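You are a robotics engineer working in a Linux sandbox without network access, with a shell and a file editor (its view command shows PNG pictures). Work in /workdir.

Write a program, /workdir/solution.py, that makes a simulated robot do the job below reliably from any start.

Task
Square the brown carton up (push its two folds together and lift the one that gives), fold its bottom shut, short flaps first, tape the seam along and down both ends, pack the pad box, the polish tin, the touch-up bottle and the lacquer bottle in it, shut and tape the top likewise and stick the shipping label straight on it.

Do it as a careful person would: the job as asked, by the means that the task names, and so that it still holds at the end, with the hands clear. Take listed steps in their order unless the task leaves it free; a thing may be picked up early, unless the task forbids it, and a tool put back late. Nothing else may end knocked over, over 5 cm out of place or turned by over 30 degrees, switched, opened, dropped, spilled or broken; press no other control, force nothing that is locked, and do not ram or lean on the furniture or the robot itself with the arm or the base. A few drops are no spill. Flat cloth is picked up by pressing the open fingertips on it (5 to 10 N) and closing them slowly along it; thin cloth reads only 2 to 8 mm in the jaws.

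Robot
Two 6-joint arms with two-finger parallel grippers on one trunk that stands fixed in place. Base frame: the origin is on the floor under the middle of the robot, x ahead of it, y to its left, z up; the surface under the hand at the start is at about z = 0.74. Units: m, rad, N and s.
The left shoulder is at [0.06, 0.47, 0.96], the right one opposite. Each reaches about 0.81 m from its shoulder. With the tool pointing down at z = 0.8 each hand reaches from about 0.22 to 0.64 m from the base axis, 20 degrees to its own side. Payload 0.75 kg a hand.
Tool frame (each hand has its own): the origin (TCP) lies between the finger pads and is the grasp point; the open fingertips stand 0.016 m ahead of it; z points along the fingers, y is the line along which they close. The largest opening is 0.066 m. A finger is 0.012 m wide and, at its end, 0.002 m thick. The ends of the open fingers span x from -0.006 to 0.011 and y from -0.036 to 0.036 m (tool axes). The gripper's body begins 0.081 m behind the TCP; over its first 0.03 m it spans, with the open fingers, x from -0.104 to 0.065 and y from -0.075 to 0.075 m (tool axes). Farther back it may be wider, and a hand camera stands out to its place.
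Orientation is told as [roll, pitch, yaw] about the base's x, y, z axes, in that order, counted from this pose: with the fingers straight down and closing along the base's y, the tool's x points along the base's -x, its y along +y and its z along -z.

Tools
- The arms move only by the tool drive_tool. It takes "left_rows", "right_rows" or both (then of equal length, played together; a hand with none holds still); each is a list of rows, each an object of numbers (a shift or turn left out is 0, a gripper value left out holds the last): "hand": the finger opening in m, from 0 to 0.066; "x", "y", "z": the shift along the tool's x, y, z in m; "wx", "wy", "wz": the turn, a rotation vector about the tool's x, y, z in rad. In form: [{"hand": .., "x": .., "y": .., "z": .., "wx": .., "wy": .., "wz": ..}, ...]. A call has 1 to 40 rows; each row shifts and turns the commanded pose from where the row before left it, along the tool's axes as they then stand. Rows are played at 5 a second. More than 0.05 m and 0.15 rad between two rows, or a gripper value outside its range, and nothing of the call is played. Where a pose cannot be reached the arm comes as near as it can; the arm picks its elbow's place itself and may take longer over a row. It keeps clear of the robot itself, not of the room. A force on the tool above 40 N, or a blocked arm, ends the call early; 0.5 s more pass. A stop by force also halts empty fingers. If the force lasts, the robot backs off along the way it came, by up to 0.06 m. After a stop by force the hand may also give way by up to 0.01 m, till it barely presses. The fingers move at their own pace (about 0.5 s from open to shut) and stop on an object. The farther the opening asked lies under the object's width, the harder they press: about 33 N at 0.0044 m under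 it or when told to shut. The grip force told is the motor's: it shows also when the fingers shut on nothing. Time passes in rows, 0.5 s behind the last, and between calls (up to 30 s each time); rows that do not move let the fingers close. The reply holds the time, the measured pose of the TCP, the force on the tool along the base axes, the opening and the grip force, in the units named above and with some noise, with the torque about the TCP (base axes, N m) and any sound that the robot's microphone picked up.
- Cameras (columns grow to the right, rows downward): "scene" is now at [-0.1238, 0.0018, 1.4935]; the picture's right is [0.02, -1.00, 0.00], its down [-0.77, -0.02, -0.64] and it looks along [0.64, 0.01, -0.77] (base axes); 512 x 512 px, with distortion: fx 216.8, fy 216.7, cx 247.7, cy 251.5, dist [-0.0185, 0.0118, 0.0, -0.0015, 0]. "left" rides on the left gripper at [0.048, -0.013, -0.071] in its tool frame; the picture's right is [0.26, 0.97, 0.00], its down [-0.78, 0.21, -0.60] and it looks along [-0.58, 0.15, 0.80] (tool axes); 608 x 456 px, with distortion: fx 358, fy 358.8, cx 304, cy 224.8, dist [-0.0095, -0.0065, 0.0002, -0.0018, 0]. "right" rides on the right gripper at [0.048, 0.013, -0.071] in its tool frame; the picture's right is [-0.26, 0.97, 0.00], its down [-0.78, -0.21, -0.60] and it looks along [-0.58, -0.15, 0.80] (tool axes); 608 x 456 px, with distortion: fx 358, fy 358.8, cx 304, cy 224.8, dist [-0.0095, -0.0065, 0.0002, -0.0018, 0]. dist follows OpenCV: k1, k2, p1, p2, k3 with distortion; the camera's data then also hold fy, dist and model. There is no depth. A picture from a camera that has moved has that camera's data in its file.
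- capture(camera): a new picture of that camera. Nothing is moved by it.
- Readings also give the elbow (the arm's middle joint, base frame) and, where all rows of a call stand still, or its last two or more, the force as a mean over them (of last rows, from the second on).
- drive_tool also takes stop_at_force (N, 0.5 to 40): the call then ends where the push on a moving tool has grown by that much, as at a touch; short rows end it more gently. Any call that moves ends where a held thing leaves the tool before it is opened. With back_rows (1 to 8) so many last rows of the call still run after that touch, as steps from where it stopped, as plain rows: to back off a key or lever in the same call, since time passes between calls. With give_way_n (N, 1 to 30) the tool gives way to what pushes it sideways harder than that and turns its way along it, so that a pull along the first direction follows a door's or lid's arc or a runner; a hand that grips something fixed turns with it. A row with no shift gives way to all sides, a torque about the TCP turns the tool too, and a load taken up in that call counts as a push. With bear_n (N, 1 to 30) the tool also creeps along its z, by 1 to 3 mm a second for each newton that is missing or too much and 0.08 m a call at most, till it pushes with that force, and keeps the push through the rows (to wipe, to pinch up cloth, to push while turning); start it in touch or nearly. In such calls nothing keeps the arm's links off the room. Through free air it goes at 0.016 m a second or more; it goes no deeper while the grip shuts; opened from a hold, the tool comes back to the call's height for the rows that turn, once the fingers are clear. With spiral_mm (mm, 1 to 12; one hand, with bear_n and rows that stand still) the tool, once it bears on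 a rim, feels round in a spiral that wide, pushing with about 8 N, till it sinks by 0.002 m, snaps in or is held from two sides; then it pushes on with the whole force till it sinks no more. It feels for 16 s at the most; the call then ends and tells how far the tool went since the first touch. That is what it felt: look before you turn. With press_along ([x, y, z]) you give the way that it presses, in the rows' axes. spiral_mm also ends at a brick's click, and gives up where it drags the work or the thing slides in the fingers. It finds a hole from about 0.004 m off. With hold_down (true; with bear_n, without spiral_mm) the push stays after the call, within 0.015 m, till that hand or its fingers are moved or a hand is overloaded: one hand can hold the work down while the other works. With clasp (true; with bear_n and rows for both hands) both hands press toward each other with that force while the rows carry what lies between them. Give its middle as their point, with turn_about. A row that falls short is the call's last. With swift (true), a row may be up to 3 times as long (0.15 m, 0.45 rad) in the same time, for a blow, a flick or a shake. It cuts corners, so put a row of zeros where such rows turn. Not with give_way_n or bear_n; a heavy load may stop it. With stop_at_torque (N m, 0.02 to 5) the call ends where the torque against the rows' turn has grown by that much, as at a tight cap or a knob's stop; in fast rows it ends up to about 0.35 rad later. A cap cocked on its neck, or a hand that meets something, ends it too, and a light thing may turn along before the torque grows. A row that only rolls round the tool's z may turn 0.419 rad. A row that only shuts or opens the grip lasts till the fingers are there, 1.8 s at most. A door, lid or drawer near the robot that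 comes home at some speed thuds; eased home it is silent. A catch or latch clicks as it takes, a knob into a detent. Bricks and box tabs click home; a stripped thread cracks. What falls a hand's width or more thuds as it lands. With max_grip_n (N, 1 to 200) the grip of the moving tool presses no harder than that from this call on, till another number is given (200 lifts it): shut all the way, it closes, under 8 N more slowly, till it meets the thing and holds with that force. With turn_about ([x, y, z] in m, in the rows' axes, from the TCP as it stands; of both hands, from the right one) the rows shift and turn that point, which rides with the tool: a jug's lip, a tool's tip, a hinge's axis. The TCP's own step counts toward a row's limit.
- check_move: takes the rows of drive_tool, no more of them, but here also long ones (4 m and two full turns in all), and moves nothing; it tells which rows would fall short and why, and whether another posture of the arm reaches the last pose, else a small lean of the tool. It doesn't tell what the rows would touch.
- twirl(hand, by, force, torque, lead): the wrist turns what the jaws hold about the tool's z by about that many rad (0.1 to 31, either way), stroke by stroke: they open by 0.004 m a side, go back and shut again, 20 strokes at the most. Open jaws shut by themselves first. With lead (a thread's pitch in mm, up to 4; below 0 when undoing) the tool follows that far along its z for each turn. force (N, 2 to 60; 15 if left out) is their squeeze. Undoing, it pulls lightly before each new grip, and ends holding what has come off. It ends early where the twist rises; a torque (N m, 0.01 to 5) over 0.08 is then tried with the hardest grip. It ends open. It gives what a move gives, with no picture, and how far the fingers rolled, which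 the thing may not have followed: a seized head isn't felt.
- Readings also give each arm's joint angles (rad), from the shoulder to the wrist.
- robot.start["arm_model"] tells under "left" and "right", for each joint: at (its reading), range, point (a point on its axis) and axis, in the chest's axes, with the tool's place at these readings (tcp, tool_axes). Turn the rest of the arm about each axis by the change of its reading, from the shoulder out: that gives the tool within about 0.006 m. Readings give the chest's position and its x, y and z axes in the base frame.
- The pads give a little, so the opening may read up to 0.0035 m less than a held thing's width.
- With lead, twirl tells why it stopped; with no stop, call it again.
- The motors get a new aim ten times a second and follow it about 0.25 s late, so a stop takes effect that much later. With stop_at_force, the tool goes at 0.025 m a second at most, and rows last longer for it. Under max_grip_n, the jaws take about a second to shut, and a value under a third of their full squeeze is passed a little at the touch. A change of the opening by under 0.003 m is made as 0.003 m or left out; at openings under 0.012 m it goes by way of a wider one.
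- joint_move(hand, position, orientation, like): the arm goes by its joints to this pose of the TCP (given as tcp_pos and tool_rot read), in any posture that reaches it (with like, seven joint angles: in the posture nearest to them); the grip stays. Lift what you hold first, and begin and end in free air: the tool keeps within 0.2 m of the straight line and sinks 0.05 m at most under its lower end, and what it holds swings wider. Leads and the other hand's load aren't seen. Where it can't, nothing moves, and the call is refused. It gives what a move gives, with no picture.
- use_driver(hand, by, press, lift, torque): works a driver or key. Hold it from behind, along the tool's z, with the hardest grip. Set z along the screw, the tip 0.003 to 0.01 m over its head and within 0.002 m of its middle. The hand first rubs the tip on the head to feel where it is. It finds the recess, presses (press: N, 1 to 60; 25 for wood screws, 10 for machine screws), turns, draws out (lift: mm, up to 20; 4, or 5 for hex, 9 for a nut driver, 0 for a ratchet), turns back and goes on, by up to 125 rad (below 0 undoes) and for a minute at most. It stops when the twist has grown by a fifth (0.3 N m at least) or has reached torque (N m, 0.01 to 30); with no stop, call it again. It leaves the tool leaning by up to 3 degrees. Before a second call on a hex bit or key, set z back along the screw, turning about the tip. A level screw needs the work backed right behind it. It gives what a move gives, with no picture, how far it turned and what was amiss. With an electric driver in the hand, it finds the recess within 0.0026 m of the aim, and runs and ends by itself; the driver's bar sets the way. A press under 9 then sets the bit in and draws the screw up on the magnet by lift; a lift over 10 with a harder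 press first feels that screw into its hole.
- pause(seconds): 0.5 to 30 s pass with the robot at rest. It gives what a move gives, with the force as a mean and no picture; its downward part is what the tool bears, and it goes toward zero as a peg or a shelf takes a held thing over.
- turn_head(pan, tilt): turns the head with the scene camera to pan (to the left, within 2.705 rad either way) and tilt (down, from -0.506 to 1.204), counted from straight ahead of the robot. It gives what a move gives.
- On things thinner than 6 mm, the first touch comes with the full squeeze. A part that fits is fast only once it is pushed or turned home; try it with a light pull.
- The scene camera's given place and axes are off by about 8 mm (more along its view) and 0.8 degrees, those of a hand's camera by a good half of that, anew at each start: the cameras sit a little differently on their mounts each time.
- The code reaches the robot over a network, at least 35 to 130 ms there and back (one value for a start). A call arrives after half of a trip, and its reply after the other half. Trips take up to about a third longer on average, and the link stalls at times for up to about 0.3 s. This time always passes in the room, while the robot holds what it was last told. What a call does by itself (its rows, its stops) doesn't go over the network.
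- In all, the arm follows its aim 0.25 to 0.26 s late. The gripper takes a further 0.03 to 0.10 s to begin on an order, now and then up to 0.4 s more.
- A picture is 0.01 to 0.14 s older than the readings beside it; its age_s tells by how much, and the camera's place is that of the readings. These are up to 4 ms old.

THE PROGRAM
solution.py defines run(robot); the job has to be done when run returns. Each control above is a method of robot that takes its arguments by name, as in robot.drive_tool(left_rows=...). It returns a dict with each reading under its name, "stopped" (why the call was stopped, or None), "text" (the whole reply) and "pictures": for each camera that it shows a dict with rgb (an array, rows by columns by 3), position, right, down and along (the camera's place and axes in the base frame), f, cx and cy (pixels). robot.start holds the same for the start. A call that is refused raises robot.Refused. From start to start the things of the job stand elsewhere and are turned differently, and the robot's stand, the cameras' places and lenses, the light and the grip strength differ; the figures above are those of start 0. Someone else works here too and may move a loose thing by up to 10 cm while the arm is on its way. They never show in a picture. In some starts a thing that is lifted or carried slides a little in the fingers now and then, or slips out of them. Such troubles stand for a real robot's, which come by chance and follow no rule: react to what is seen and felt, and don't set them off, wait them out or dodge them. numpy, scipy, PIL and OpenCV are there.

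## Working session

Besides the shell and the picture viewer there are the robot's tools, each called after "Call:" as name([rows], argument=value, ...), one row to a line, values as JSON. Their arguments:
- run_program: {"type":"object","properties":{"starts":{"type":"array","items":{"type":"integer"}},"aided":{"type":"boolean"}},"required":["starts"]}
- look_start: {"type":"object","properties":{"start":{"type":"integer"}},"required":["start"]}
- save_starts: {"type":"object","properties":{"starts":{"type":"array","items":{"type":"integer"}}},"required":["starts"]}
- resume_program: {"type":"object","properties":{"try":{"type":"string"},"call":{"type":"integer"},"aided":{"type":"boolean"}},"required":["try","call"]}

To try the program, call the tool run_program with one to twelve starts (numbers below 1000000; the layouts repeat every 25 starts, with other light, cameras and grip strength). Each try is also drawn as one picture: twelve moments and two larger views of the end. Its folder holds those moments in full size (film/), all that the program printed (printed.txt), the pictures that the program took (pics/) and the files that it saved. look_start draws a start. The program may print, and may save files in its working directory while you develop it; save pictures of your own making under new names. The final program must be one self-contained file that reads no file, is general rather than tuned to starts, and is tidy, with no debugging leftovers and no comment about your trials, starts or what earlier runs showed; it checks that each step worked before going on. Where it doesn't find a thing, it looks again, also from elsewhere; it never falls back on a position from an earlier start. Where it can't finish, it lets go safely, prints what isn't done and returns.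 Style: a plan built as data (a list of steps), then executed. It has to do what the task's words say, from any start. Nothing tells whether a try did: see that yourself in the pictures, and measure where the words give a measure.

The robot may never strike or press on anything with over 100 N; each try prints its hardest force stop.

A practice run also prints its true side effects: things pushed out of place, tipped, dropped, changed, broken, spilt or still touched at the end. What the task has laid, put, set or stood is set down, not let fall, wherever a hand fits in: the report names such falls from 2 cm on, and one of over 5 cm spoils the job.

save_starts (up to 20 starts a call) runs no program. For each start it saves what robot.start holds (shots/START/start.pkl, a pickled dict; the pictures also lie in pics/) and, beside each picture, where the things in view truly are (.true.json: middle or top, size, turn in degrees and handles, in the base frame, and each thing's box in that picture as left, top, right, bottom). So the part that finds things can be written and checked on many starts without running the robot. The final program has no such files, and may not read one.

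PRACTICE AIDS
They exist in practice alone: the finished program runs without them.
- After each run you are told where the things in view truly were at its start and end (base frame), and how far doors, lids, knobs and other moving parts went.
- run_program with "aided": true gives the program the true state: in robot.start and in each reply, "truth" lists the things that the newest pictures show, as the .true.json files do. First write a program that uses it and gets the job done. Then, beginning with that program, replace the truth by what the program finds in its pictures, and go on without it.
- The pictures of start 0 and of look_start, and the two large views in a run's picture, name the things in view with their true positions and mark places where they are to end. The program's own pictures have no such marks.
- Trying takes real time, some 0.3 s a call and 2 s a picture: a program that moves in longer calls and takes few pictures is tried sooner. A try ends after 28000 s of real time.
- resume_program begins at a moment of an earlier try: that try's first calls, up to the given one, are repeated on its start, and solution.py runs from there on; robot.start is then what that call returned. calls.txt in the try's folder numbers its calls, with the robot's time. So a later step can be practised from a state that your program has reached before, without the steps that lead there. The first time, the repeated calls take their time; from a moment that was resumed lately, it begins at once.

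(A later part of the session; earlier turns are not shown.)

```bash
cd /workdir && cat src/c_things.py src/d_flat.py
```

```text
# ---------------------------------------------------------------- what the things look like

LENGTH, WIDTH, HEIGHT, FLAP, CARD = 0.2, 0.14, 0.101, 0.07, 0.003
LABEL_LENGTH, LABEL_WIDTH, LABEL_HEIGHT = 0.09, 0.076, 0.815


def carton_shape(opened, upper=(0, 0, 0, 0), lower=0):
    """The carton about the middle of its upper rim, with x along its long walls.

    Its corners stand at the angle `opened`. The upper flaps, from the one at +x round to the one at -y, are folded in
    by the angles `upper`, and all lower flaps by `lower`.
    """
    long_wall, end_wall = vec(LENGTH, 0, 0), heading(opened) * WIDTH
    corners = [(x * long_wall + y * end_wall) / 2 for x, y in ((1, -1), (1, 1), (-1, 1), (-1, -1), (1, -1))]
    shape = []
    for first, second, angle, drop in zip(corners, corners[1:], upper, (CARD, 0, CARD, 0)):
        along, width = unit(second - first), norm(second - first)
        wall = Frame(first, np.c_[along, np.cross(UP, along), UP])
        shape += placed(wall, [cuboid('card', (-0.001, width + 0.001), (-CARD, 0), (drop - HEIGHT, -drop))])
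        for z, tilt, reach in ((-drop, -angle, 0.0715), (drop - HEIGHT, lower, -0.0715)):
            hinge = wall * Frame(UP * z, turn_about((1, 0, 0), tilt))
            shape += placed(hinge, [cuboid('card', (0.0025, width - 0.0025), (-CARD, 0), (0, reach))])
    return shape


def lying_shape(opened):
    """The carton on its side, about the middle of the wall that it lies on; y points to the left fold."""
    middle = vec(0, -WIDTH / 2 * cos(opened), CARD + WIDTH / 2 * sin(opened))
    return placed(Frame(middle - vec(HEIGHT / 2, 0, 0), np.array([[0, 0, -1], [-1, 0, 0], [0, 1, 0]])), carton_shape(opened))


def bottle_shape(colour):
    return [drum('dark', ((0.0105, 0.0148), (0.0315, 0.0148))),
            drum(colour, ((0.0315, 0.0148), (0.05, 0.0148), (0.057, 0.0112))),
            drum('dark', ((0.057, 0.0108), (0.073, 0.0108)))]


def gun_shape():
    """About the roller, with x away from the handle, y toward the roll and z up as the gun lies."""
    handle = [(x, 0.0316 + y, z) for x in (-0.2945, -0.165) for wide, high in ((0.011, 0.0118), (0.0073, 0.0155))
              for y in (-wide, wide) for z in (-high, high)]
    return [Part('red', np.array(handle)), drum('amber', ((-0.024, 0.0546), (0.024, 0.0546)), *ROLL[:2]),
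            drum('red', ((0.0235, 0.0378),), *ROLL[:2])]


def label_shape():
    """About its middle, with x along its length, from the end that stands over the feeder's edge."""
    return [cuboid('paper', (-LABEL_LENGTH / 2, LABEL_LENGTH / 2), (-LABEL_WIDTH / 2, LABEL_WIDTH / 2), (0,))]


# A thing shows as a patch of `colour` and `size` at `spot`. Its frame lies at the height `z`, turned by one of `turns`,
# and it takes up `spans`. A good's frame lies in the middle of its underside.
Thing = namedtuple('Thing', 'name shape colour spot size z turns spans')


def upright(name, shape, colour, length, width, height):
    return Thing(name, shape, colour, UP * 0.6 * height, (length + width) / 2, TABLE, range(0, 180, 10 if length > width else 180),
                 [((-length / 2, length / 2), (-width / 2, width / 2), (0, height))])


def is_round(thing):
    return len(thing.turns) == 1


ROLL = vec(-0.1047, 0.0597, 0.024)
SLITS = [cuboid('dark', (way * 0.056, way * 0.114), (-0.0427, -0.0373), (0.0113,)) for way in (-1, 1)]
PEEL_BAR = [cuboid('paper', (-0.021, -0.014), (-0.05, 0.05), (0,))]
FLAT = Thing('carton', lying_shape(2) + SLITS, 'card', vec(0, -0.07, 0.01), 0.25, TABLE, range(-60, 61, 5), None)
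GUN = Thing('tape gun', gun_shape(), 'red', ROLL, 0.07, TABLE + 0.029, range(-60, 61, 5),
            [((-0.185, 0.013), (-0.013, 0.114), (-0.029, 0.029)), ((-0.296, -0.16), (0.02, 0.043), (-0.029, 0.016))])
LABEL = Thing('label', label_shape() + PEEL_BAR, 'paper', ZERO, 0.08, LABEL_HEIGHT, range(-70, 71, 7),
              [((-0.02, 0.101), (-0.06, 0.06), (TABLE - LABEL_HEIGHT, 0)), ((-0.045, 0), (-0.038, 0.038), (-0.003, 0))])
PAD_BOX = upright('pad box', [cuboid('yellow', (-0.035, 0.035), (-0.021, 0.021), (0, 0.028))], 'yellow', 0.07, 0.042, 0.028)
TIN = upright('polish tin', [drum('teal', ((0, 0.0258), (0.0255, 0.0258)))], 'teal', 0.052, 0.052, 0.026)
TOUCH_UP = upright('touch-up bottle', bottle_shape('red'), 'red', 0.03, 0.03, 0.074)
LACQUER = upright('lacquer bottle', bottle_shape('white'), 'white', 0.03, 0.03, 0.074)
GOODS = (PAD_BOX, TIN, TOUCH_UP, LACQUER)


# ---------------------------------------------------------------- finding things

class Job:
    """The robot, and what it knows of the things on the table."""

    def __init__(self, robot):
        self.body = Body(robot)
        self.eyes = Eyes(self.body)
        self.places = {}                # name: frame, for the loose things whose place is known
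        self.held = {}                  # side: the thing in that hand, and the tool in the thing's frame
        self.carton = None              # the carton's frame
        self.shape = None               # its shape as last seen
        self.opened = 2                 # the angle of its corners
        self.flaps = vec(0, 0, 0, 0)    # how far its upper flaps are folded in
        self.lower = 0                  # and its lower ones

    def note(self, thing, frame):
        self.places[thing.name] = frame
        self.body.things[thing.name] = [block(frame, *span) for span in thing.spans]

    def note_backdrop(self, x):
        """Nothing is known of what stands beyond the things of the job, so the arms keep out of there."""
        self.body.things['backdrop'] = [block(Frame(vec(x, 0, TABLE), turn_about((0, 1, 0), 22)), (0, 0.3), (-1, 1), (0, 0.3))]


def hunt(job, thing, views):
    """The places where the views may show a thing, the likeliest first.

    Round things are tried all over the table, the others round the patches of their colour.
    """
    def is_free(point, margin):
        return (0.18 < point[0] < 0.8 and abs(point[1]) < 0.8
                and not (taken and gaps_to_blocks(np.r_[point, margin][None], taken).min() < 0))

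    taken = [b for name, blocks in job.body.things.items() if name not in (thing.name, 'backdrop', 'unknown') for b in blocks]
    if is_round(thing):
        seeds, radius = itertools.product(np.arange(0.21, 0.8, 0.06), np.arange(-0.75, 0.76, 0.06)), 0.032
    else:
        patches = [[p[:2] for p in blobs(view, thing.colour, thing.size, thing.z + thing.spot[2]) if is_free(p, 0)] for view in views]
        seeds, radius = [p for some in patches for p in some[:4]], 0.012 + 0.3 * thing.size
    centring = Frame(-thing.spot * (1, 1, 0), np.eye(3))
    options = [seek(views, placed(centring, thing.shape), level(*seed, thing.z, 0), radius, 0.002 + 0.03 * thing.size, thing.turns)
               for seed in seeds]
    found = []
    for score, frame in sorted(options, key=lambda option: -option[0]):
        if score > 0.2 and is_free(frame.at(0, 0, thing.spot[2]), 0.012) and all(norm(frame.p - f.p) > 0.03 for f in found):
            found.append(frame)
    return [frame * centring for frame in found]


def measure(thing, views, guess, radius, turns=(0,)):
    """A thing's place within `radius` of a guess, if the views bear it out; else None."""
    centring = Frame(-thing.spot * (1, 1, 0), np.eye(3))
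    shape = placed(centring, thing.shape)
    _, near = seek(views, shape, guess * centring.inverse, radius, max(radius / 9, 0.002), turns)
    result = fit(views, lambda v: (placed(near * level(*v[:2], 0, v[2]), shape), [view.frame for view in views]),
                 ZERO, (0.006, 0.006, 0.01 if is_round(thing) else 8), (0.006, 0.003, 0.002))
    x, y, yaw = result.values
    return near * level(x, y, 0, yaw) * centring if result.support > 0.42 and result.seen > 25 else None


def inspect(job, thing, guess):
    """Looks at a supposed place from near by and from two sides; returns the thing's place, or None."""
    spot = guess.at(*thing.spot)
    side = 'left' if spot[1] > 0 else 'right'
    outward = unit((spot - SHOULDER[side]) * (1, 1, 0))
    if abs(job.body.arms[OTHER[side]].way.p[1] - spot[1]) < 0.3:
        job.body.rest(OTHER[side])
    views = [job.eyes.peer(side, spot, yawed(angle) @ outward * 0.7 - UP, 0.2 + thing.size) for angle in (-35, 35)]
    return measure(thing, views, level(*guess.p, 0) if thing.size < 0.06 else guess, 0.025,
                   thing.turns if thing.size < 0.06 else range(-21, 22, 3))


def overviews(job):
    """Ever new pictures of the table, from the head and from both hands."""
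    eyes = job.eyes
    for x, y in ((0.53, 0.14), (0.42, 0.45), (0.4, 0.1)):
        job.body.rest(*SIDES)
        views = [eyes.snap('scene')]
        eyes.go({side: eyes.near_stance(side, vec(x, -y * INWARD[side], TABLE), vec(x - 0.05, 0.3 * INWARD[side], -1), 0.45)
                 for side in SIDES})
        yield views + [eyes.snap(side) for side in SIDES]


def guesses(job, thing):
    if thing.name in job.places:
        yield job.places.pop(thing.name)
    for views in overviews(job):
        yield from hunt(job, thing, views)[:2]


def find(job, thing):
    """Makes sure of where a thing is: first where it was last seen, then wherever something like it shows."""
    for guess in guesses(job, thing):
        frame = inspect(job, thing, guess)
        if frame:
            job.note(thing, frame)
            return frame
    raise Failure(f'the {thing.name} is not to be seen')


def confirm(job, thing, side):
    """A last look from the hand that is about to take a thing, or has just left it."""
    frame = measure(thing, [job.eyes.snap(side)], job.places[thing.name], 0.008)
    if frame is None:
        del job.places[thing.name]
        raise Failure(f'the {thing.name} is not where it was')
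    job.note(thing, frame)
    return frame


def watch(job, target):
    """Pictures of the carton from the head and from both hands."""
    eyes = job.eyes
    eyes.go({side: eyes.near_stance(side, target, vec(0.35, 0.7 * INWARD[side], -1), 0.36) for side in SIDES})
    return [eyes.snap(camera) for camera in ('scene', *SIDES)]


def look_at_carton(job, shape_for, guesses, spread):
    """Measures the carton's place and the numbers that `shape_for` takes, which it returns.

    It goes by the first of the guesses at them, and tries the others and a wider search only where that fails.
    """
    frame, guess = job.carton, guesses[0]
    for attempt in range(3):
        views = watch(job, frame.place(corners_of(shape_for(*guess)).mean(0)))
        tries = [(guess, 0.02, range(-12, 13, 4))] + [(other, 0.13, range(-48, 49, 6)) for other in guesses]
        fits = []
        for values, radius, turns in tries:
            _, near = seek(views, shape_for(*values), frame, radius, max(radius / 12, 0.004), turns)
            result = fit(views, lambda v: (placed(near * level(*v[:2], 0, v[2]), shape_for(*v[3:])), [w.frame for w in views]),
                         (0, 0, 0, *values), (0.01, 0.01, 6, *spread), (0.025, 0.015, 0.008, 0.004, 0.003))
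            fits.append((result.support, near * level(*result.values[:2], 0, result.values[2]), result.values[3:]))
            if result.support > 0.7:
                break
        support, found, guess = max(fits, key=lambda option: option[0])
        moved, frame = norm(found.p - frame.p), found
        if support > 0.5 and moved < 0.04:
            job.carton, job.shape = frame, shape_for(*guess)
            return guess
    raise Failure('the carton is not as it should be')


def approach_carton(job, pose, *runs, sides=SIDES):
    """Brings the hands to where these runs of keys begin, and makes sure that the carton has stayed where it was."""
    job.body.approach(sides, pose, *runs)
    views = [job.eyes.snap(camera) for camera in ('scene', *sides) if camera not in job.held]
    result = fit(views, lambda v: (placed(job.carton * level(*v[:2], 0, v[2]), job.shape), [view.frame for view in views]),
                 ZERO, (0.01, 0.01, 5), (0.015, 0.008, 0.004))
    require(result.support > 0.35 and norm(result.values * (1, 1, 0.002)) < 0.012, 'the carton has been moved')


# A place for the carton. It gives way to the right, by up to `give`, till the ball `elbow_room` in its frame is free.
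Site = namedtuple('Site', 'frame elbow_room give')


def place_at(job, site):
    others = job.body.things.get(GUN.name, []) + job.body.things[LABEL.name]
    for shift in np.arange(0, site.give, 0.005):
        frame = Frame(site.frame.p - (0, shift, 0), site.frame.R)
        if gaps_to_blocks(np.r_[frame.at(*site.elbow_room[:3]), site.elbow_room[3]][None], others).min() > 0:
            break
    return frame


def find_flat(job):
    for pan, tilt in ((0, 0.9), (0.5, 0.9), (-0.5, 0.9), (0, 0.6)):
        job.body.take(job.body.robot.turn_head(pan=pan, tilt=tilt))
        view = job.eyes.snap('scene')
        for guess in hunt(job, FLAT, [view])[:1]:
            return view, guess
    raise Failure('the carton is not to be seen')


def calibrate(job):
    """Finds the flat carton, and learns from it how far the arms' and the cameras' readings are off."""
    body, eyes = job.body, job.eyes
    body.things['unknown'] = [block(BASE, (0.1, 1), (-1, 1), (TABLE, TABLE + 0.08))]
    body.rest(*SIDES)
    view, guess = find_flat(job)
    job.note_backdrop(guess.p[0] + 0.34)
    views = [view]
    for side in SIDES:
        views += eyes.circle(side, guess.at(*FLAT.spot), 12)
        body.rest(side)
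    job.carton, support = eyes.calibrate(views, FLAT.shape, guess)
    require(support > 0.7, 'the pictures of the flat carton do not agree')
    note_lying(job)


def survey(job):
    """Finds all other things: roughly from afar, so that the arms keep clear of them, and then from near by."""
    views = next(overviews(job))
    for thing in (GUN, LABEL, *GOODS):
        for guess in hunt(job, thing, views)[:1]:
            job.note(thing, guess)
    job.note_backdrop(0.8)
    for thing in (LABEL, GUN, *sorted(GOODS, key=lambda g: -job.places.get(g.name, BASE).p[1])):
        job.note_backdrop(max([job.places.get(LABEL.name, job.carton).p[0] + 0.12]
                              + [job.places[g.name].p[0] + 0.045 for g in GOODS if g.name in job.places]))
        find(job, thing)
    del job.body.things['unknown']


# ---------------------------------------------------------------- the flat carton
# Its frame lies on the table under the middle of its lowest wall, with x along the folds and y toward the left fold.

SQUARING_SITE = Site(level(0.36, -0.04, TABLE, 0), (0.05, 0.24, 0.03, 0.06), 0.06)


def note_lying(job):
    shift = WIDTH * cos(job.opened)
    job.body.things['carton'] = [block(job.carton, (-HEIGHT / 2 - FLAP, HEIGHT / 2 + FLAP),
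                                       (-LENGTH / 2 - max(shift, 0) - CARD, LENGTH / 2 - min(shift, 0) + CARD),
                                       (0, WIDTH * sin(job.opened) + 2 * CARD))]


def look_at_lying(job):
    job.opened, = look_at_carton(job, lying_shape, [[job.opened], [2], [25], [45], [70], [90]], [12])
    job.opened = job.opened if job.opened > 6 else 2
    note_lying(job)


def is_near(frame, goal, distance, angle):
    return norm((frame.p - goal.p)[:2]) < distance and abs(wrap(frame.yaw - goal.yaw)) < angle


def drag_pose(start):
    """The open fingertips on top of the flat carton; they turn along with it."""
    def pose(side, x, y, yaw, height, push):
        flat = level(x, y, TABLE, yaw)
        spot = flat.at(0.02, 0.025, 0.008 + height) if side == 'left' else flat.at(0, -0.17, 0.011 + height)
        toward = INWARD[side] * heading(90 + yaw - 0.7 * max(start.yaw, 0))
        return fingertips_at(spot, leaning(toward, 20), TIP_FRONT, WIDE, -UP * push)
    return pose


def drag_carton(job):
    """Draws the flat carton to where both hands can work on it."""
    goal = place_at(job, SQUARING_SITE)
    look_at_lying(job)
    for _ in range(3):
        if is_near(job.carton, goal, 0.014, 5):
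            return
        here, there = (vec(*frame.p[:2], frame.yaw) for frame in (job.carton, goal))
        there[:2] += unit((there - here)[:2]) * 0.008       # the hands lag
        keys = [(*here, 0.05, 0), (*here, 0.01, 0), (*here, 0, 0), (*here, 0, 7),
                (*there, 0, 7), (*there, 0, 0), (*there, 0.01, 0), (*there, 0.04, 0)]
        pose = drag_pose(job.carton)
        approach_carton(job, pose, keys)
        job.body.sweep(SIDES, pose, keys)
        job.carton = goal
        note_lying(job)
        look_at_lying(job)
    require(is_near(job.carton, goal, 0.025, 8), 'the carton does not come along')


def fold_pose(flat, table_errors):
    """The left hand's open fingers along the left fold, and one finger of the right behind the other fold.

    The carton is opened by `angle`. The hands stand off by `gap` and `rise`, and push with `share` of their force.
    """
    def pose(side, angle, gap, rise, share):
        def by_angle(*values):
            return np.interp(angle, (2, 10, 20, 30, 45, 60, 80, 95, 110, 125, 135), values)

        inward, lift = INWARD[side] * flat.R[:, 1], rise + table_errors[side]
        push = share * by_angle(22, 19, 10, 7, 5.5, 4.5, 3, 1.7, 0.4, 0, 0)
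        if side == 'left':
            lean = np.interp(angle, (25, 70), (20, 47))
            point = flat.at(0, LENGTH / 2 + CARD + gap, lift + 0.012 * sin(lean) - 0.001)
            return fingertips_at(point, leaning(inward, lean), TIP_BACK, WIDE, inward * push)
        fold = flat.at(0, -LENGTH / 2 - WIDTH * cos(angle), CARD + WIDTH * sin(angle))
        outside = gap + by_angle(3, 3, 3, 3, 3, 3, 3, 3, 5, 7.6, 8.5) / 1000
        below = by_angle(-0.5, -0.5, -0.5, -0.5, 0, 2, 5.7, 5.7, 5.7, 5.7, 4.2) / 1000
        R = flat.R @ turn_about((1, 0, 0), by_angle(22, 22, 20, 18, 15, 13, 12, 12, 14, 17, 23)) @ HAND_DOWN
        down = share * by_angle(0.3, 1.3, 1.5, 1.5, 2, 3, 7, 7, 7, 5.5, 4.6)
        point = fold - inward * outside + UP * (lift - below) + R[:, 1] * 0.025
        return fingertips_at(point, R, opening=0.05, force=inward * push - UP * down)
    return pose


def feel_table(job):
    """Sets both hands' fingertips on the table beside the folds; returns how high each hand finds it."""
    body, pose = job.body, fold_pose(job.carton, dict.fromkeys(SIDES, 0.0))

    def lowered(side, height):
        return pose(side, 2, 0.015, height - (0.0075 if side == 'right' else -0.001), 0)

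    approach_carton(job, pose, [(2, 0.015, 0.05, 0), (2, 0, 0, 0), (80, 0, 0, 0)])
    body.sweep(SIDES, pose, [(2, 0.015, 0.05, 0), (2, 0.015, 0.012, 0)])
    body.settle(*SIDES)
    body.sweep(SIDES, lowered, [(0.01,), (-0.004,)], step=0.003)
    errors = {side: body.miss(side)[2] - 0.004 for side in SIDES}
    body.sweep(SIDES, lowered, [(-0.004,), (0.008,)], step=0.003)
    return errors


def open_carton(job):
    """Pushes the folds together, lifts the right one over and holds it beyond square, so that it springs back to square."""
    body, angle = job.body, job.opened
    if angle == 2:
        pose = fold_pose(job.carton, feel_table(job))
    else:
        pose = fold_pose(job.carton, dict.fromkeys(SIDES, 0.0))
        approach_carton(job, pose, [(angle, 0.02, 0.06, 0), (angle, 0, 0, 0)])
        body.sweep(SIDES, pose, [(angle, 0.02, 0.06, 0), (angle, 0.012, 0.015, 0)])
        body.settle(*SIDES)
    for gap in (0.012, 0):
        body.glide({side: pose(side, angle, gap, 0.002 * (side == 'left'), 0) for side in SIDES}, step=0.003)
    body.sweep(SIDES, pose, [(angle, 0, 0, 0), (angle, 0, 0, 0.1), (angle, 0, 0, 1)])
    for goal, step in ((10, 0.003), (30, 0.006), (82, 0.007)):
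        if goal > angle:
            body.sweep(SIDES, pose, [(angle, 0, 0, 1), (goal, 0, 0, 1)], step=step)
            angle = goal
    body.sweep(['left'], pose, [(angle, 0, 0, 1), (angle, 0, 0, 0), (angle, 0.02, 0.015, 0), (angle, 0.12, 0.08, 0)], step=0.015)
    body.sweep(['right'], pose, [(angle, 0, 0, 1), (135, 0, 0, 1)], step=0.007)
    body.wait(25)
    body.sweep(['right'], pose, [(135, 0, 0, 1), (112, 0, 0.003, 0.6), (98, 0.002, 0.012, 0), (80, 0.01, 0.025, 0),
                                 (80, 0.03, 0.06, 0)], step=0.007)
    job.opened = 90
    note_lying(job)


def square_carton(job):
    look_at_lying(job)
    if job.opened == 2 and not is_near(job.carton, place_at(job, SQUARING_SITE), 0.025, 8):
        drag_carton(job)
    open_carton(job)
    look_at_lying(job)
    require(job.opened > 78, 'the carton springs back too far')


def stand_carton_up(job):
    """Rolls the squared carton onto its top flaps."""
    look_at_lying(job)
    start = job.carton * level(0, -WIDTH / 2 * cos(job.opened), 0, 90)
    x, y, _ = place_at(job, SQUARING_SITE).p
    roll_box(job, (*start.p[:2], 0.84, start.yaw, 10), (x + 0.027, y, 0.86, 90, 100), 0.93)
    job.carton = level(x + 0.004, y, TABLE + HEIGHT + FLAP + 0.0005, 90)
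    note_standing(job)
    look_at_standing(job)
```

```bash
cd /workdir && cat src/e_box.py src/f_tape.py
```

```text
# ---------------------------------------------------------------- the standing carton
# Its frame lies in the middle of its upper rim, with x along the seam.

BOTTOM_SITE = Site(level(0.345, 0.015, TABLE, 41), (0.15, 0, 0.12, 0.04), 0.015)     # to fold and tape its bottom
TURNING_SITE = Site(level(0.36, -0.04, TABLE, 90), (0.245, -0.05, 0.03, 0.06), 0.06)   # to turn it over
TOP_SITE = Site(level(0.35, 0.003, TABLE, 42), (0.16, 0, 0.075, 0.045), 0.04)         # to pack, fold and tape its top
LABEL_SITE = Site(level(0.37, -0.07, TABLE, 90), (0.14, -0.1, 0.075, 0.1), 0.08)      # to label it


def note_standing(job):
    flare = max(0, *(-FLAP * sin(angle) for angle in job.flaps[1::2]))
    job.body.things['carton'] = [block(job.carton, (-LENGTH / 2 - CARD, LENGTH / 2 + CARD),
                                       (-WIDTH / 2 - CARD - flare, WIDTH / 2 + CARD + flare),
                                       (TABLE - job.carton.p[2], max(CARD, *(FLAP * cos(angle) for angle in job.flaps))))]


def look_at_standing(job):
    def shape_for(opened, *flaps):
        return carton_shape(opened, flaps, job.lower)

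    short = job.flaps[0]
    guesses = [(job.opened, *job.flaps)] + [(90, short, long, short, long) for long in (-45, 0, 45, 90)]
    job.opened, *flaps = look_at_carton(job, shape_for, guesses, (6, 15, 20, 15, 20))
    job.flaps = vec(*flaps)
    note_standing(job)


def cage_way(side, x, y, z, yaw, lift, gap):
    """The open fingers either side of one of two opposite corners."""
    box, sign, play = level(x, y, z, yaw), -INWARD[side], 0.0025
    on_end = box.at(sign * (LENGTH / 2 + CARD + play), sign * (WIDTH / 2 + CARD - 0.028), lift - 0.0185)
    on_side = box.at(sign * (LENGTH / 2 + CARD - 0.046), sign * (WIDTH / 2 + CARD + play), lift - 0.0185)
    inward = np.cross(UP, unit(on_side - on_end))
    return fingertips_at((on_end + on_side) / 2 - inward * gap, leaning(inward, 35), TIP_BACK, norm(on_side - on_end))


def slide_box(job, site, distance=0.008, angle=3.5):
    """Slides and turns the standing carton to a place, caged between the hands by two corners."""
    goal = place_at(job, site)
    look_at_standing(job)
    for _ in range(3):
        start = job.carton
        if is_near(start, goal, distance, angle):
            return
        here, beyond = (*start.p, start.yaw), np.clip(goal.yaw - start.yaw, -4, 3.5)        # it lags in the cage
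        there = (*goal.p[:2], start.p[2], goal.yaw + beyond)
        after = (*there[:3], goal.yaw)
        keys = [(*here, 0.03, 0.05), (*here, 0, 0.02), (*here, 0, 0), (*there, 0, 0),
                (*after, 0, 0), (*after, 0, 0.02), (*after, 0.03, 0.05)]
        approach_carton(job, cage_way, keys)
        job.body.sweep(SIDES, cage_way, keys, step=0.009)
        job.carton = level(*after)
        note_standing(job)
        look_at_standing(job)
    require(is_near(job.carton, goal, 2 * distance, 2 * angle), 'the carton does not come along')


def clasp_way(side, x, y, z, yaw, roll, gap, force):
    """The open fingertips flat on one end wall; at roll 0 the hand's bulky side is up."""
    axis = heading(yaw)
    inward, across = INWARD[side] * axis, turn_about(axis, roll) @ -UP
    tilt = np.interp(roll, (0, 180), (8, -8))
    R = axes_from(inward * cos(tilt) + across * sin(tilt), across)
    point = vec(x, y, z) - inward * (LENGTH / 2 + CARD + gap + 0.006 * abs(sin(tilt)))
    return fingertips_at(point, R, opening=WIDE, force=inward * force)


def roll_box(job, start, end, height):
    """Clasps the carton by its end walls, lifts it, rolls it and sets it down.

    `start` and `end` are the point between the hands, its yaw and the hands' roll.
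    """
    body, force = job.body, 5
    high_start, high_end = ((*key[:2], height, *key[3:]) for key in (start, end))
    near_start, near_end = ((*key[:2], key[2] + 0.03, *key[3:]) for key in (start, end))
    lift = [(*near_start, 0.035, 0), (*start, 0.012, 0), (*start, 0.004, 0), (*start, 0, 0),
            (*start, 0, force / 2), (*start, 0, force), (*high_start, 0, force)]
    roll = [lift[-1], (*high_end, 0, force)]
    lower = [roll[-1], (*end, 0, force), (*end, 0, 0), (*end, 0.015, 0), (*near_end, 0.035, 0)]
    approach_carton(job, clasp_way, lift, roll, lower)
    body.sweep(SIDES, clasp_way, lift)
    body.sweep(SIDES, clasp_way, roll, step=0.011)
    body.sweep(SIDES, clasp_way, lower, step=0.007)


def turn_box_over(job):
    """Rolls the carton from its top flaps onto its taped bottom."""
    slide_box(job, TURNING_SITE, 0.015, 6)
    x, y, _ = place_at(job, TURNING_SITE).p
    roll_box(job, (*job.carton.p[:2], 0.843, job.carton.yaw, 180), (x, y, 0.8115, 90, 0), 0.882)
    job.carton = level(x, y, TABLE + HEIGHT + 0.0015, 90)
    job.opened, job.flaps, job.lower = 180 - job.opened, vec(0, 0, 0, 0), 90
    note_standing(job)
    look_at_standing(job)


def flap_way(hinge, out, R, opening, angle, radius, gap, push, face=1):
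    """The fingertips on a flap that is folded in by `angle`: on its outer face (1) or its inner (-1)."""
    along = UP * cos(angle) - out * sin(angle)
    normal = face * (out * cos(angle) + UP * sin(angle))
    point = hinge + along * radius + normal * (CARD * (face > 0) + gap + 0.006 * abs(normal @ R[:, 0]))
    return fingertips_at(point, R, opening=opening, force=-normal * push)


def short_flap_pose(box):
    def pose(side, angle, radius, gap, push):
        out = -INWARD[side] * box.R[:, 0]
        R = leaning(out, -np.interp(angle, (45, 110), (20, 12)))
        return flap_way(box.p + out * LENGTH / 2 - UP * CARD, out, R, 0.0, angle, radius, gap, push)
    return pose


def long_flap_pose(box, face=1):
    def pose(side, angle, radius, gap, push):
        out = -INWARD[side] * box.R[:, 1]
        R = leaning(-out, np.interp(angle, (-50, 0, 25), (8, 20, 45)) if face > 0 else np.interp(angle, (-75, 0), (25, 38)))
        return flap_way(box.p + out * WIDTH / 2, out, R, WIDE, angle, radius, gap, push, face)
    return pose


def bend_flaps(job, pose, near, bend, seconds, away):
    """Both hands come near a pair of flaps, bend them, hold them so and leave them; returns how far short they stayed."""
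    body = job.body
    bend, away = near[-1:] + bend, bend[-1:] + away
    approach_carton(job, pose, near, bend, away)
    body.sweep(SIDES, pose, near)
    body.settle(*SIDES)
    body.sweep(SIDES, pose, bend, step=0.004)
    body.wait(seconds)
    short = max(body.miss(side) @ -unit(body.arms[side].force) for side in SIDES)
    body.sweep(SIDES, pose, away, step=0.006)
    return short


def flare_long_flaps(job, site):
    """Bends both long flaps outward, so that a hand fits between them."""
    slide_box(job, site)
    start = max(job.flaps[1::2].max(), 0)
    bend_flaps(job, long_flap_pose(job.carton, face=-1), near=[(start, 0.1, 0.02, 0), (start, 0.055, 0.02, 0)],
               bend=[(start, 0.055, 0.008, 0), (-25, 0.052, 0.003, 4), (-50, 0.046, 0, 5.5), (-75, 0.041, 0, 6)], seconds=3,
               away=[(-45, 0.047, 0, 0), (-30, 0.055, 0.015, 0), (-30, 0.085, 0.04, 0)])
    job.flaps[1::2] = -45
    note_standing(job)
    look_at_standing(job)
    require(job.flaps[1::2].max() < -25, 'the long flaps do not stay out of the way')


def fold_short_flaps(job):
    """Folds both short flaps far in and holds them, so that they spring back to about level."""
    look_at_standing(job)
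    short = bend_flaps(job, short_flap_pose(job.carton), near=[(0, 0.07, 0.025, 0), (0, 0.06, 0.008, 0)],
                       bend=[(5, 0.06, 0, 0), (45, 0.057, 0, 2), (90, 0.05, 0, 3), (149, 0.047, 0, 6)], seconds=30,
                       away=[(120, 0.047, 0.002, 1), (80, 0.047, 0.004, 0), (60, 0.047, 0.02, 0), (0, 0.07, 0.03, 0)])
    job.flaps[::2] = 90
    look_at_standing(job)
    require(short < 0.012 and job.flaps[::2].min() > 60, 'the short flaps do not stay down')


def fold_long_flaps(job):
    """Folds both long flaps down; they spring back half way.

    While they lean outward, upright fingers push their edges: a push on their faces would lift the carton.
    """
    look_at_standing(job)
    start = job.flaps[1::2].min()
    near = ([(start, 0.095, 0.02, 0), (start - 15, 0.075, 0.01, 0), (start + 10, 0.045, 0, 2)] if start < 0
            else [(start, 0.06, 0.04, 0), (start, 0.045, 0.012, 0), (start, 0.045, 0, 0)])
    bend = [key for key in ((-35, 0.045, 0, 2), (0, 0.043, 0, 5), (30, 0.045, 0, 7), (90, 0.045, 0, 7)) if key[0] > near[2][0]]
    short = bend_flaps(job, long_flap_pose(job.carton), near[:2], near[2:] + bend, seconds=8,
                       away=[(45, 0.045, 0, 0), (30, 0.045, 0, 0), (30, 0.06, 0.03, 0)])
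    job.flaps[1::2] = 50
    look_at_standing(job)
    require(short < 0.012 and job.flaps[1::2].min() > 35, 'the long flaps do not go down')


# ---------------------------------------------------------------- taping

def gun_grasp(x, y, z, pitch):
    return Frame(vec(x, y, z), rot_y(-math.radians(pitch)) @ HAND_DOWN @ yawed(180))


GUN_GRASP = gun_grasp(-0.187, 0.0316, -0.003, 10)       # the tool as it takes the lying gun
GUN_HANGING = gun_grasp(-0.193, 0.033, -0.007, 52)      # and once the gun has swung down to its stop
GUN_BALLS = np.array([(x, y, z, 0.018) for x, y in ((0, 0), (-0.012, 0.018), (-0.035, 0.03)) for z in (-0.014, 0.014)]
                     + [(-0.105 + 0.027 * cos(a), 0.06 + 0.027 * sin(a), 0, 0.034) for a in range(0, 360, 60)]
                     + [(x, 0.0316, 0, 0.02) for x in np.linspace(-0.17, -0.283, 5)])


def gun_load(grasp):
    balls = np.c_[grasp.local(GUN_BALLS[:, :3]), GUN_BALLS[:, 3]]
    return Load(balls, 0.35, grasp.local((-0.11, 0.04, 0)), grasp.local(ZERO))


def gun_pose(box, grasp):
    """The roller at `along` and `height` from the middle of the lid, the handle raised by `pitch`."""
    def pose(_, along, height, pitch, push_along, push_up):
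        seam = box.R[:, 0]
        x, y = -seam * cos(pitch) - UP * sin(pitch), -seam * sin(pitch) + UP * cos(pitch)
        gun = Frame(box.at(along, 0, CARD + height), np.c_[x, y, np.cross(x, y)])
        return Way(*(gun * grasp), force=seam * push_along + UP * push_up)
    return pose


def hold_pose(box):
    """The right hand's open fingertips on the lid, one on each long flap."""
    def pose(_, along, across, height, push):
        R = leaning(heading(box.yaw + np.interp(height, (0, 0.045), (52, 40))), 40)
        return fingertips_at(box.at(along, across, CARD + height), R, TIP_FRONT, WIDE, -UP * push)
    return pose


TAIL = 0.043
GUN_NEAR = [(-0.142, -0.01, 92, 0, 0), (-0.13, -TAIL, 92, 0, 0)]
GUN_UP_WALL = [(-0.118, -TAIL, 92, 0, 0), (-0.115, -TAIL, 92, 5.5, 0), (-0.115, -0.012, 92, 5.5, 1)]
GUN_OVER_EDGE = [GUN_UP_WALL[-1], (-0.115, -0.004, 92, 0, 1), (-0.117, 0.017, 92, 0, 1), (-0.097, 0.017, 92, 1, 0)]
GUN_ONTO_LID = [GUN_OVER_EDGE[-1], (-0.097, 0.012, 92, 0, -14), (-0.075, 0.012, 90, 0, -14)]
GUN_ALONG = [(along, 0.012, np.interp(along, (-0.075, 0, 0.085), (90, 64, 39)), 0, np.interp(along, (-0.04, 0.085), (-14, -9)))
             for along in np.linspace(-0.075, 0.085, 8)]
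GUN_OFF_LID = [GUN_ALONG[-1], (0.1, 0.012, 35, 1, -6), (0.112, 0.01, 35, 2, 0), (0.121, 0.005, 35, 1, 0), (0.121, -0.011, 35, 0, -1)]
GUN_DOWN_WALL = [GUN_OFF_LID[-1], (0.115, -0.011, 35, -6.5, -1), (0.115, -TAIL + 0.003, 35, -6.5, -1)]
GUN_CUT = [GUN_DOWN_WALL[-1], (0.115, -TAIL, 58, -5, 0), (0.115, -TAIL, 58, 0, 0), (0.135, -TAIL, 58, 0, 0), (0.135, 0.03, 58, 0, 0)]
HOLD_FAR = [(0.065, 0, 0.07, 0), (0.065, 0, 0.04, 0), (0.065, 0, 0, 20)]
HOLD_ASIDE = [HOLD_FAR[-1], (0.065, 0, 0, 0), (0.065, -0.01, 0.02, 0), (-0.03, -0.16, 0.05, 0)]
HOLD_NEAR = [HOLD_ASIDE[-1], (-0.05, 0, 0.04, 0), (-0.05, 0, 0.005, 0), (-0.05, 0, 0, 0), (-0.05, 0, 0, 15)]
HOLD_AWAY = [HOLD_NEAR[-1], (-0.05, 0, 0, 0), (-0.05, 0, 0.03, 0), HOLD_ASIDE[-1]]
GUN_KEYS = GUN_NEAR + GUN_OVER_EDGE + GUN_ALONG + GUN_OFF_LID + GUN_CUT
HOLD_KEYS = HOLD_FAR + HOLD_ASIDE + HOLD_NEAR + HOLD_AWAY


def measure_grasp(job):
    """Sees how the gun sits in the left hand."""
    body, (_, grasp) = job.body, job.held['left']
    views, tool = [job.eyes.snap(camera) for camera in ('left', 'scene')], body.tool('left')
    result = fit(views, lambda change: (placed(tool * nudged(grasp, change).inverse, GUN.shape), [view.frame for view in views]),
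                 np.zeros(6), (0.02, 0.1, 0.02, 0.006, 0.0015, 0.006), (0.02, 0.012, 0.006, 0.003, 0.002))
    require(result.support > 0.4, 'the tape gun does not sit in the hand as it should')
    grasp = nudged(grasp, result.values)
    job.held['left'], body.arms['left'].load = (GUN, grasp), gun_load(grasp)
    return grasp


def take_gun(job):
    """Takes the gun by its handle, gently at first so that it swings down to its stop as it is lifted."""
    body = job.body
    way = Way(*(find(job, GUN) * GUN_GRASP), 0.05)
    body.travel({'left': [raised(way, 0.08), way, raised(way, 0.26)]})
    confirm(job, GUN, 'left')
    body.glide({'left': raised(way, 0.03)})
    body.settle('left')
    body.glide({'left': way}, step=0.008)
    body.grip('left', 0.0, max_grip_n=12)
    body.wait(1)
    require(0.012 < body.opening('left') < 0.03, 'the fingers missed the tape gun')
    del body.things[GUN.name]
    job.held['left'] = GUN, GUN_HANGING
    body.shift('left', UP * 0.16, step=0.008)
    body.wait(1)
    body.grip('left', 0.0, max_grip_n=200)
    body.arms['left'].load, body.arms['left'].opening = gun_load(GUN_HANGING), 0.02
    body.shift('left', UP * 0.08)
    measure_grasp(job)


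def put_gun_back(job):
    """Lowers the gun onto its place, where it swings back to level between the loosened fingers."""
    body, place = job.body, job.places[GUN.name]
    way = Way(*(place * GUN_GRASP))
    body.travel({'left': [raised(way, 0.22), way]}, step=0.025)
    body.glide({'left': raised(way, 0.145)}, step=0.015)
    body.arms['left'].load = EMPTY
    body.grip('left', 0.0, max_grip_n=12)
    body.glide({'left': raised(way, 0.002)}, step=0.008)
    body.grip('left', 0.05, max_grip_n=200)
    del job.held['left']
    body.shift('left', UP * 0.08, step=0.015)
    job.note(GUN, place)


def press_tape(body, gun, keys):
    """Rolls the gun from key to key. Where no tape is heard to come off, it goes over that stretch again, pressing harder.

    Returns how many stretches stayed silent.
    """
    silent = 0
    for first, last in itertools.pairwise(vec(*key) for key in keys):
        body.sounds.clear()
        body.sweep(['left'], gun, [first, last], step=0.005)
        for gain in (1.2, 1.45):
            if 'rip' not in body.sounds:
                harder = (1, 1, 1, gain, gain)
                body.sweep(['left'], gun, [last, first * harder, last * harder], step=0.005)
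        silent += 'rip' not in body.sounds
    return silent


def lay_tape(job):
    """One strip: up the near end wall, along the seam and down the far one, while the right hand holds the lid."""
    body, hold = job.body, hold_pose(job.carton)
    approach_carton(job, gun_pose(job.carton, job.held['left'][1]), GUN_KEYS, sides=['left'])
    gun = gun_pose(job.carton, measure_grasp(job))
    body.sweep(['left'], gun, GUN_NEAR)
    body.settle('left')
    body.approach(['right'], hold, HOLD_KEYS)
    body.sweep(['right'], hold, HOLD_FAR, step=0.005)
    body.sweep(['left'], gun, [GUN_NEAR[-1], GUN_UP_WALL[0]], step=0.005)
    require(press_tape(body, gun, GUN_UP_WALL) == 0, 'the tape does not take on the near end')
    body.sweep(['left'], gun, GUN_OVER_EDGE, step=0.005)
    require(press_tape(body, gun, GUN_ONTO_LID) < 2, 'the tape does not take on the lid')
    body.sweep(['right'], hold, HOLD_ASIDE, step=0.015)
    require(press_tape(body, gun, GUN_ALONG) < 2, 'the tape does not run along the seam')
    body.sweep(['right'], hold, HOLD_NEAR, step=0.012)
    body.sweep(['left'], gun, GUN_OFF_LID, step=0.005)
    require(press_tape(body, gun, GUN_DOWN_WALL) == 0, 'the tape does not take on the far end')
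    body.sweep(['left'], gun, GUN_CUT, step=0.006)
    require('snap' in body.sounds, 'the tape is not cut')
    body.sweep(['right'], hold, HOLD_AWAY, step=0.015)


def tape_seam(job, site):
    slide_box(job, site, 0.012, 5)
    job.body.rest('right')
    take_gun(job)
    lay_tape(job)
    job.flaps[1::2] = 90
    note_standing(job)
    put_gun_back(job)
    look_at_standing(job)
    require(job.flaps[1::2].min() > 70, 'the tape does not hold the flaps down')
```

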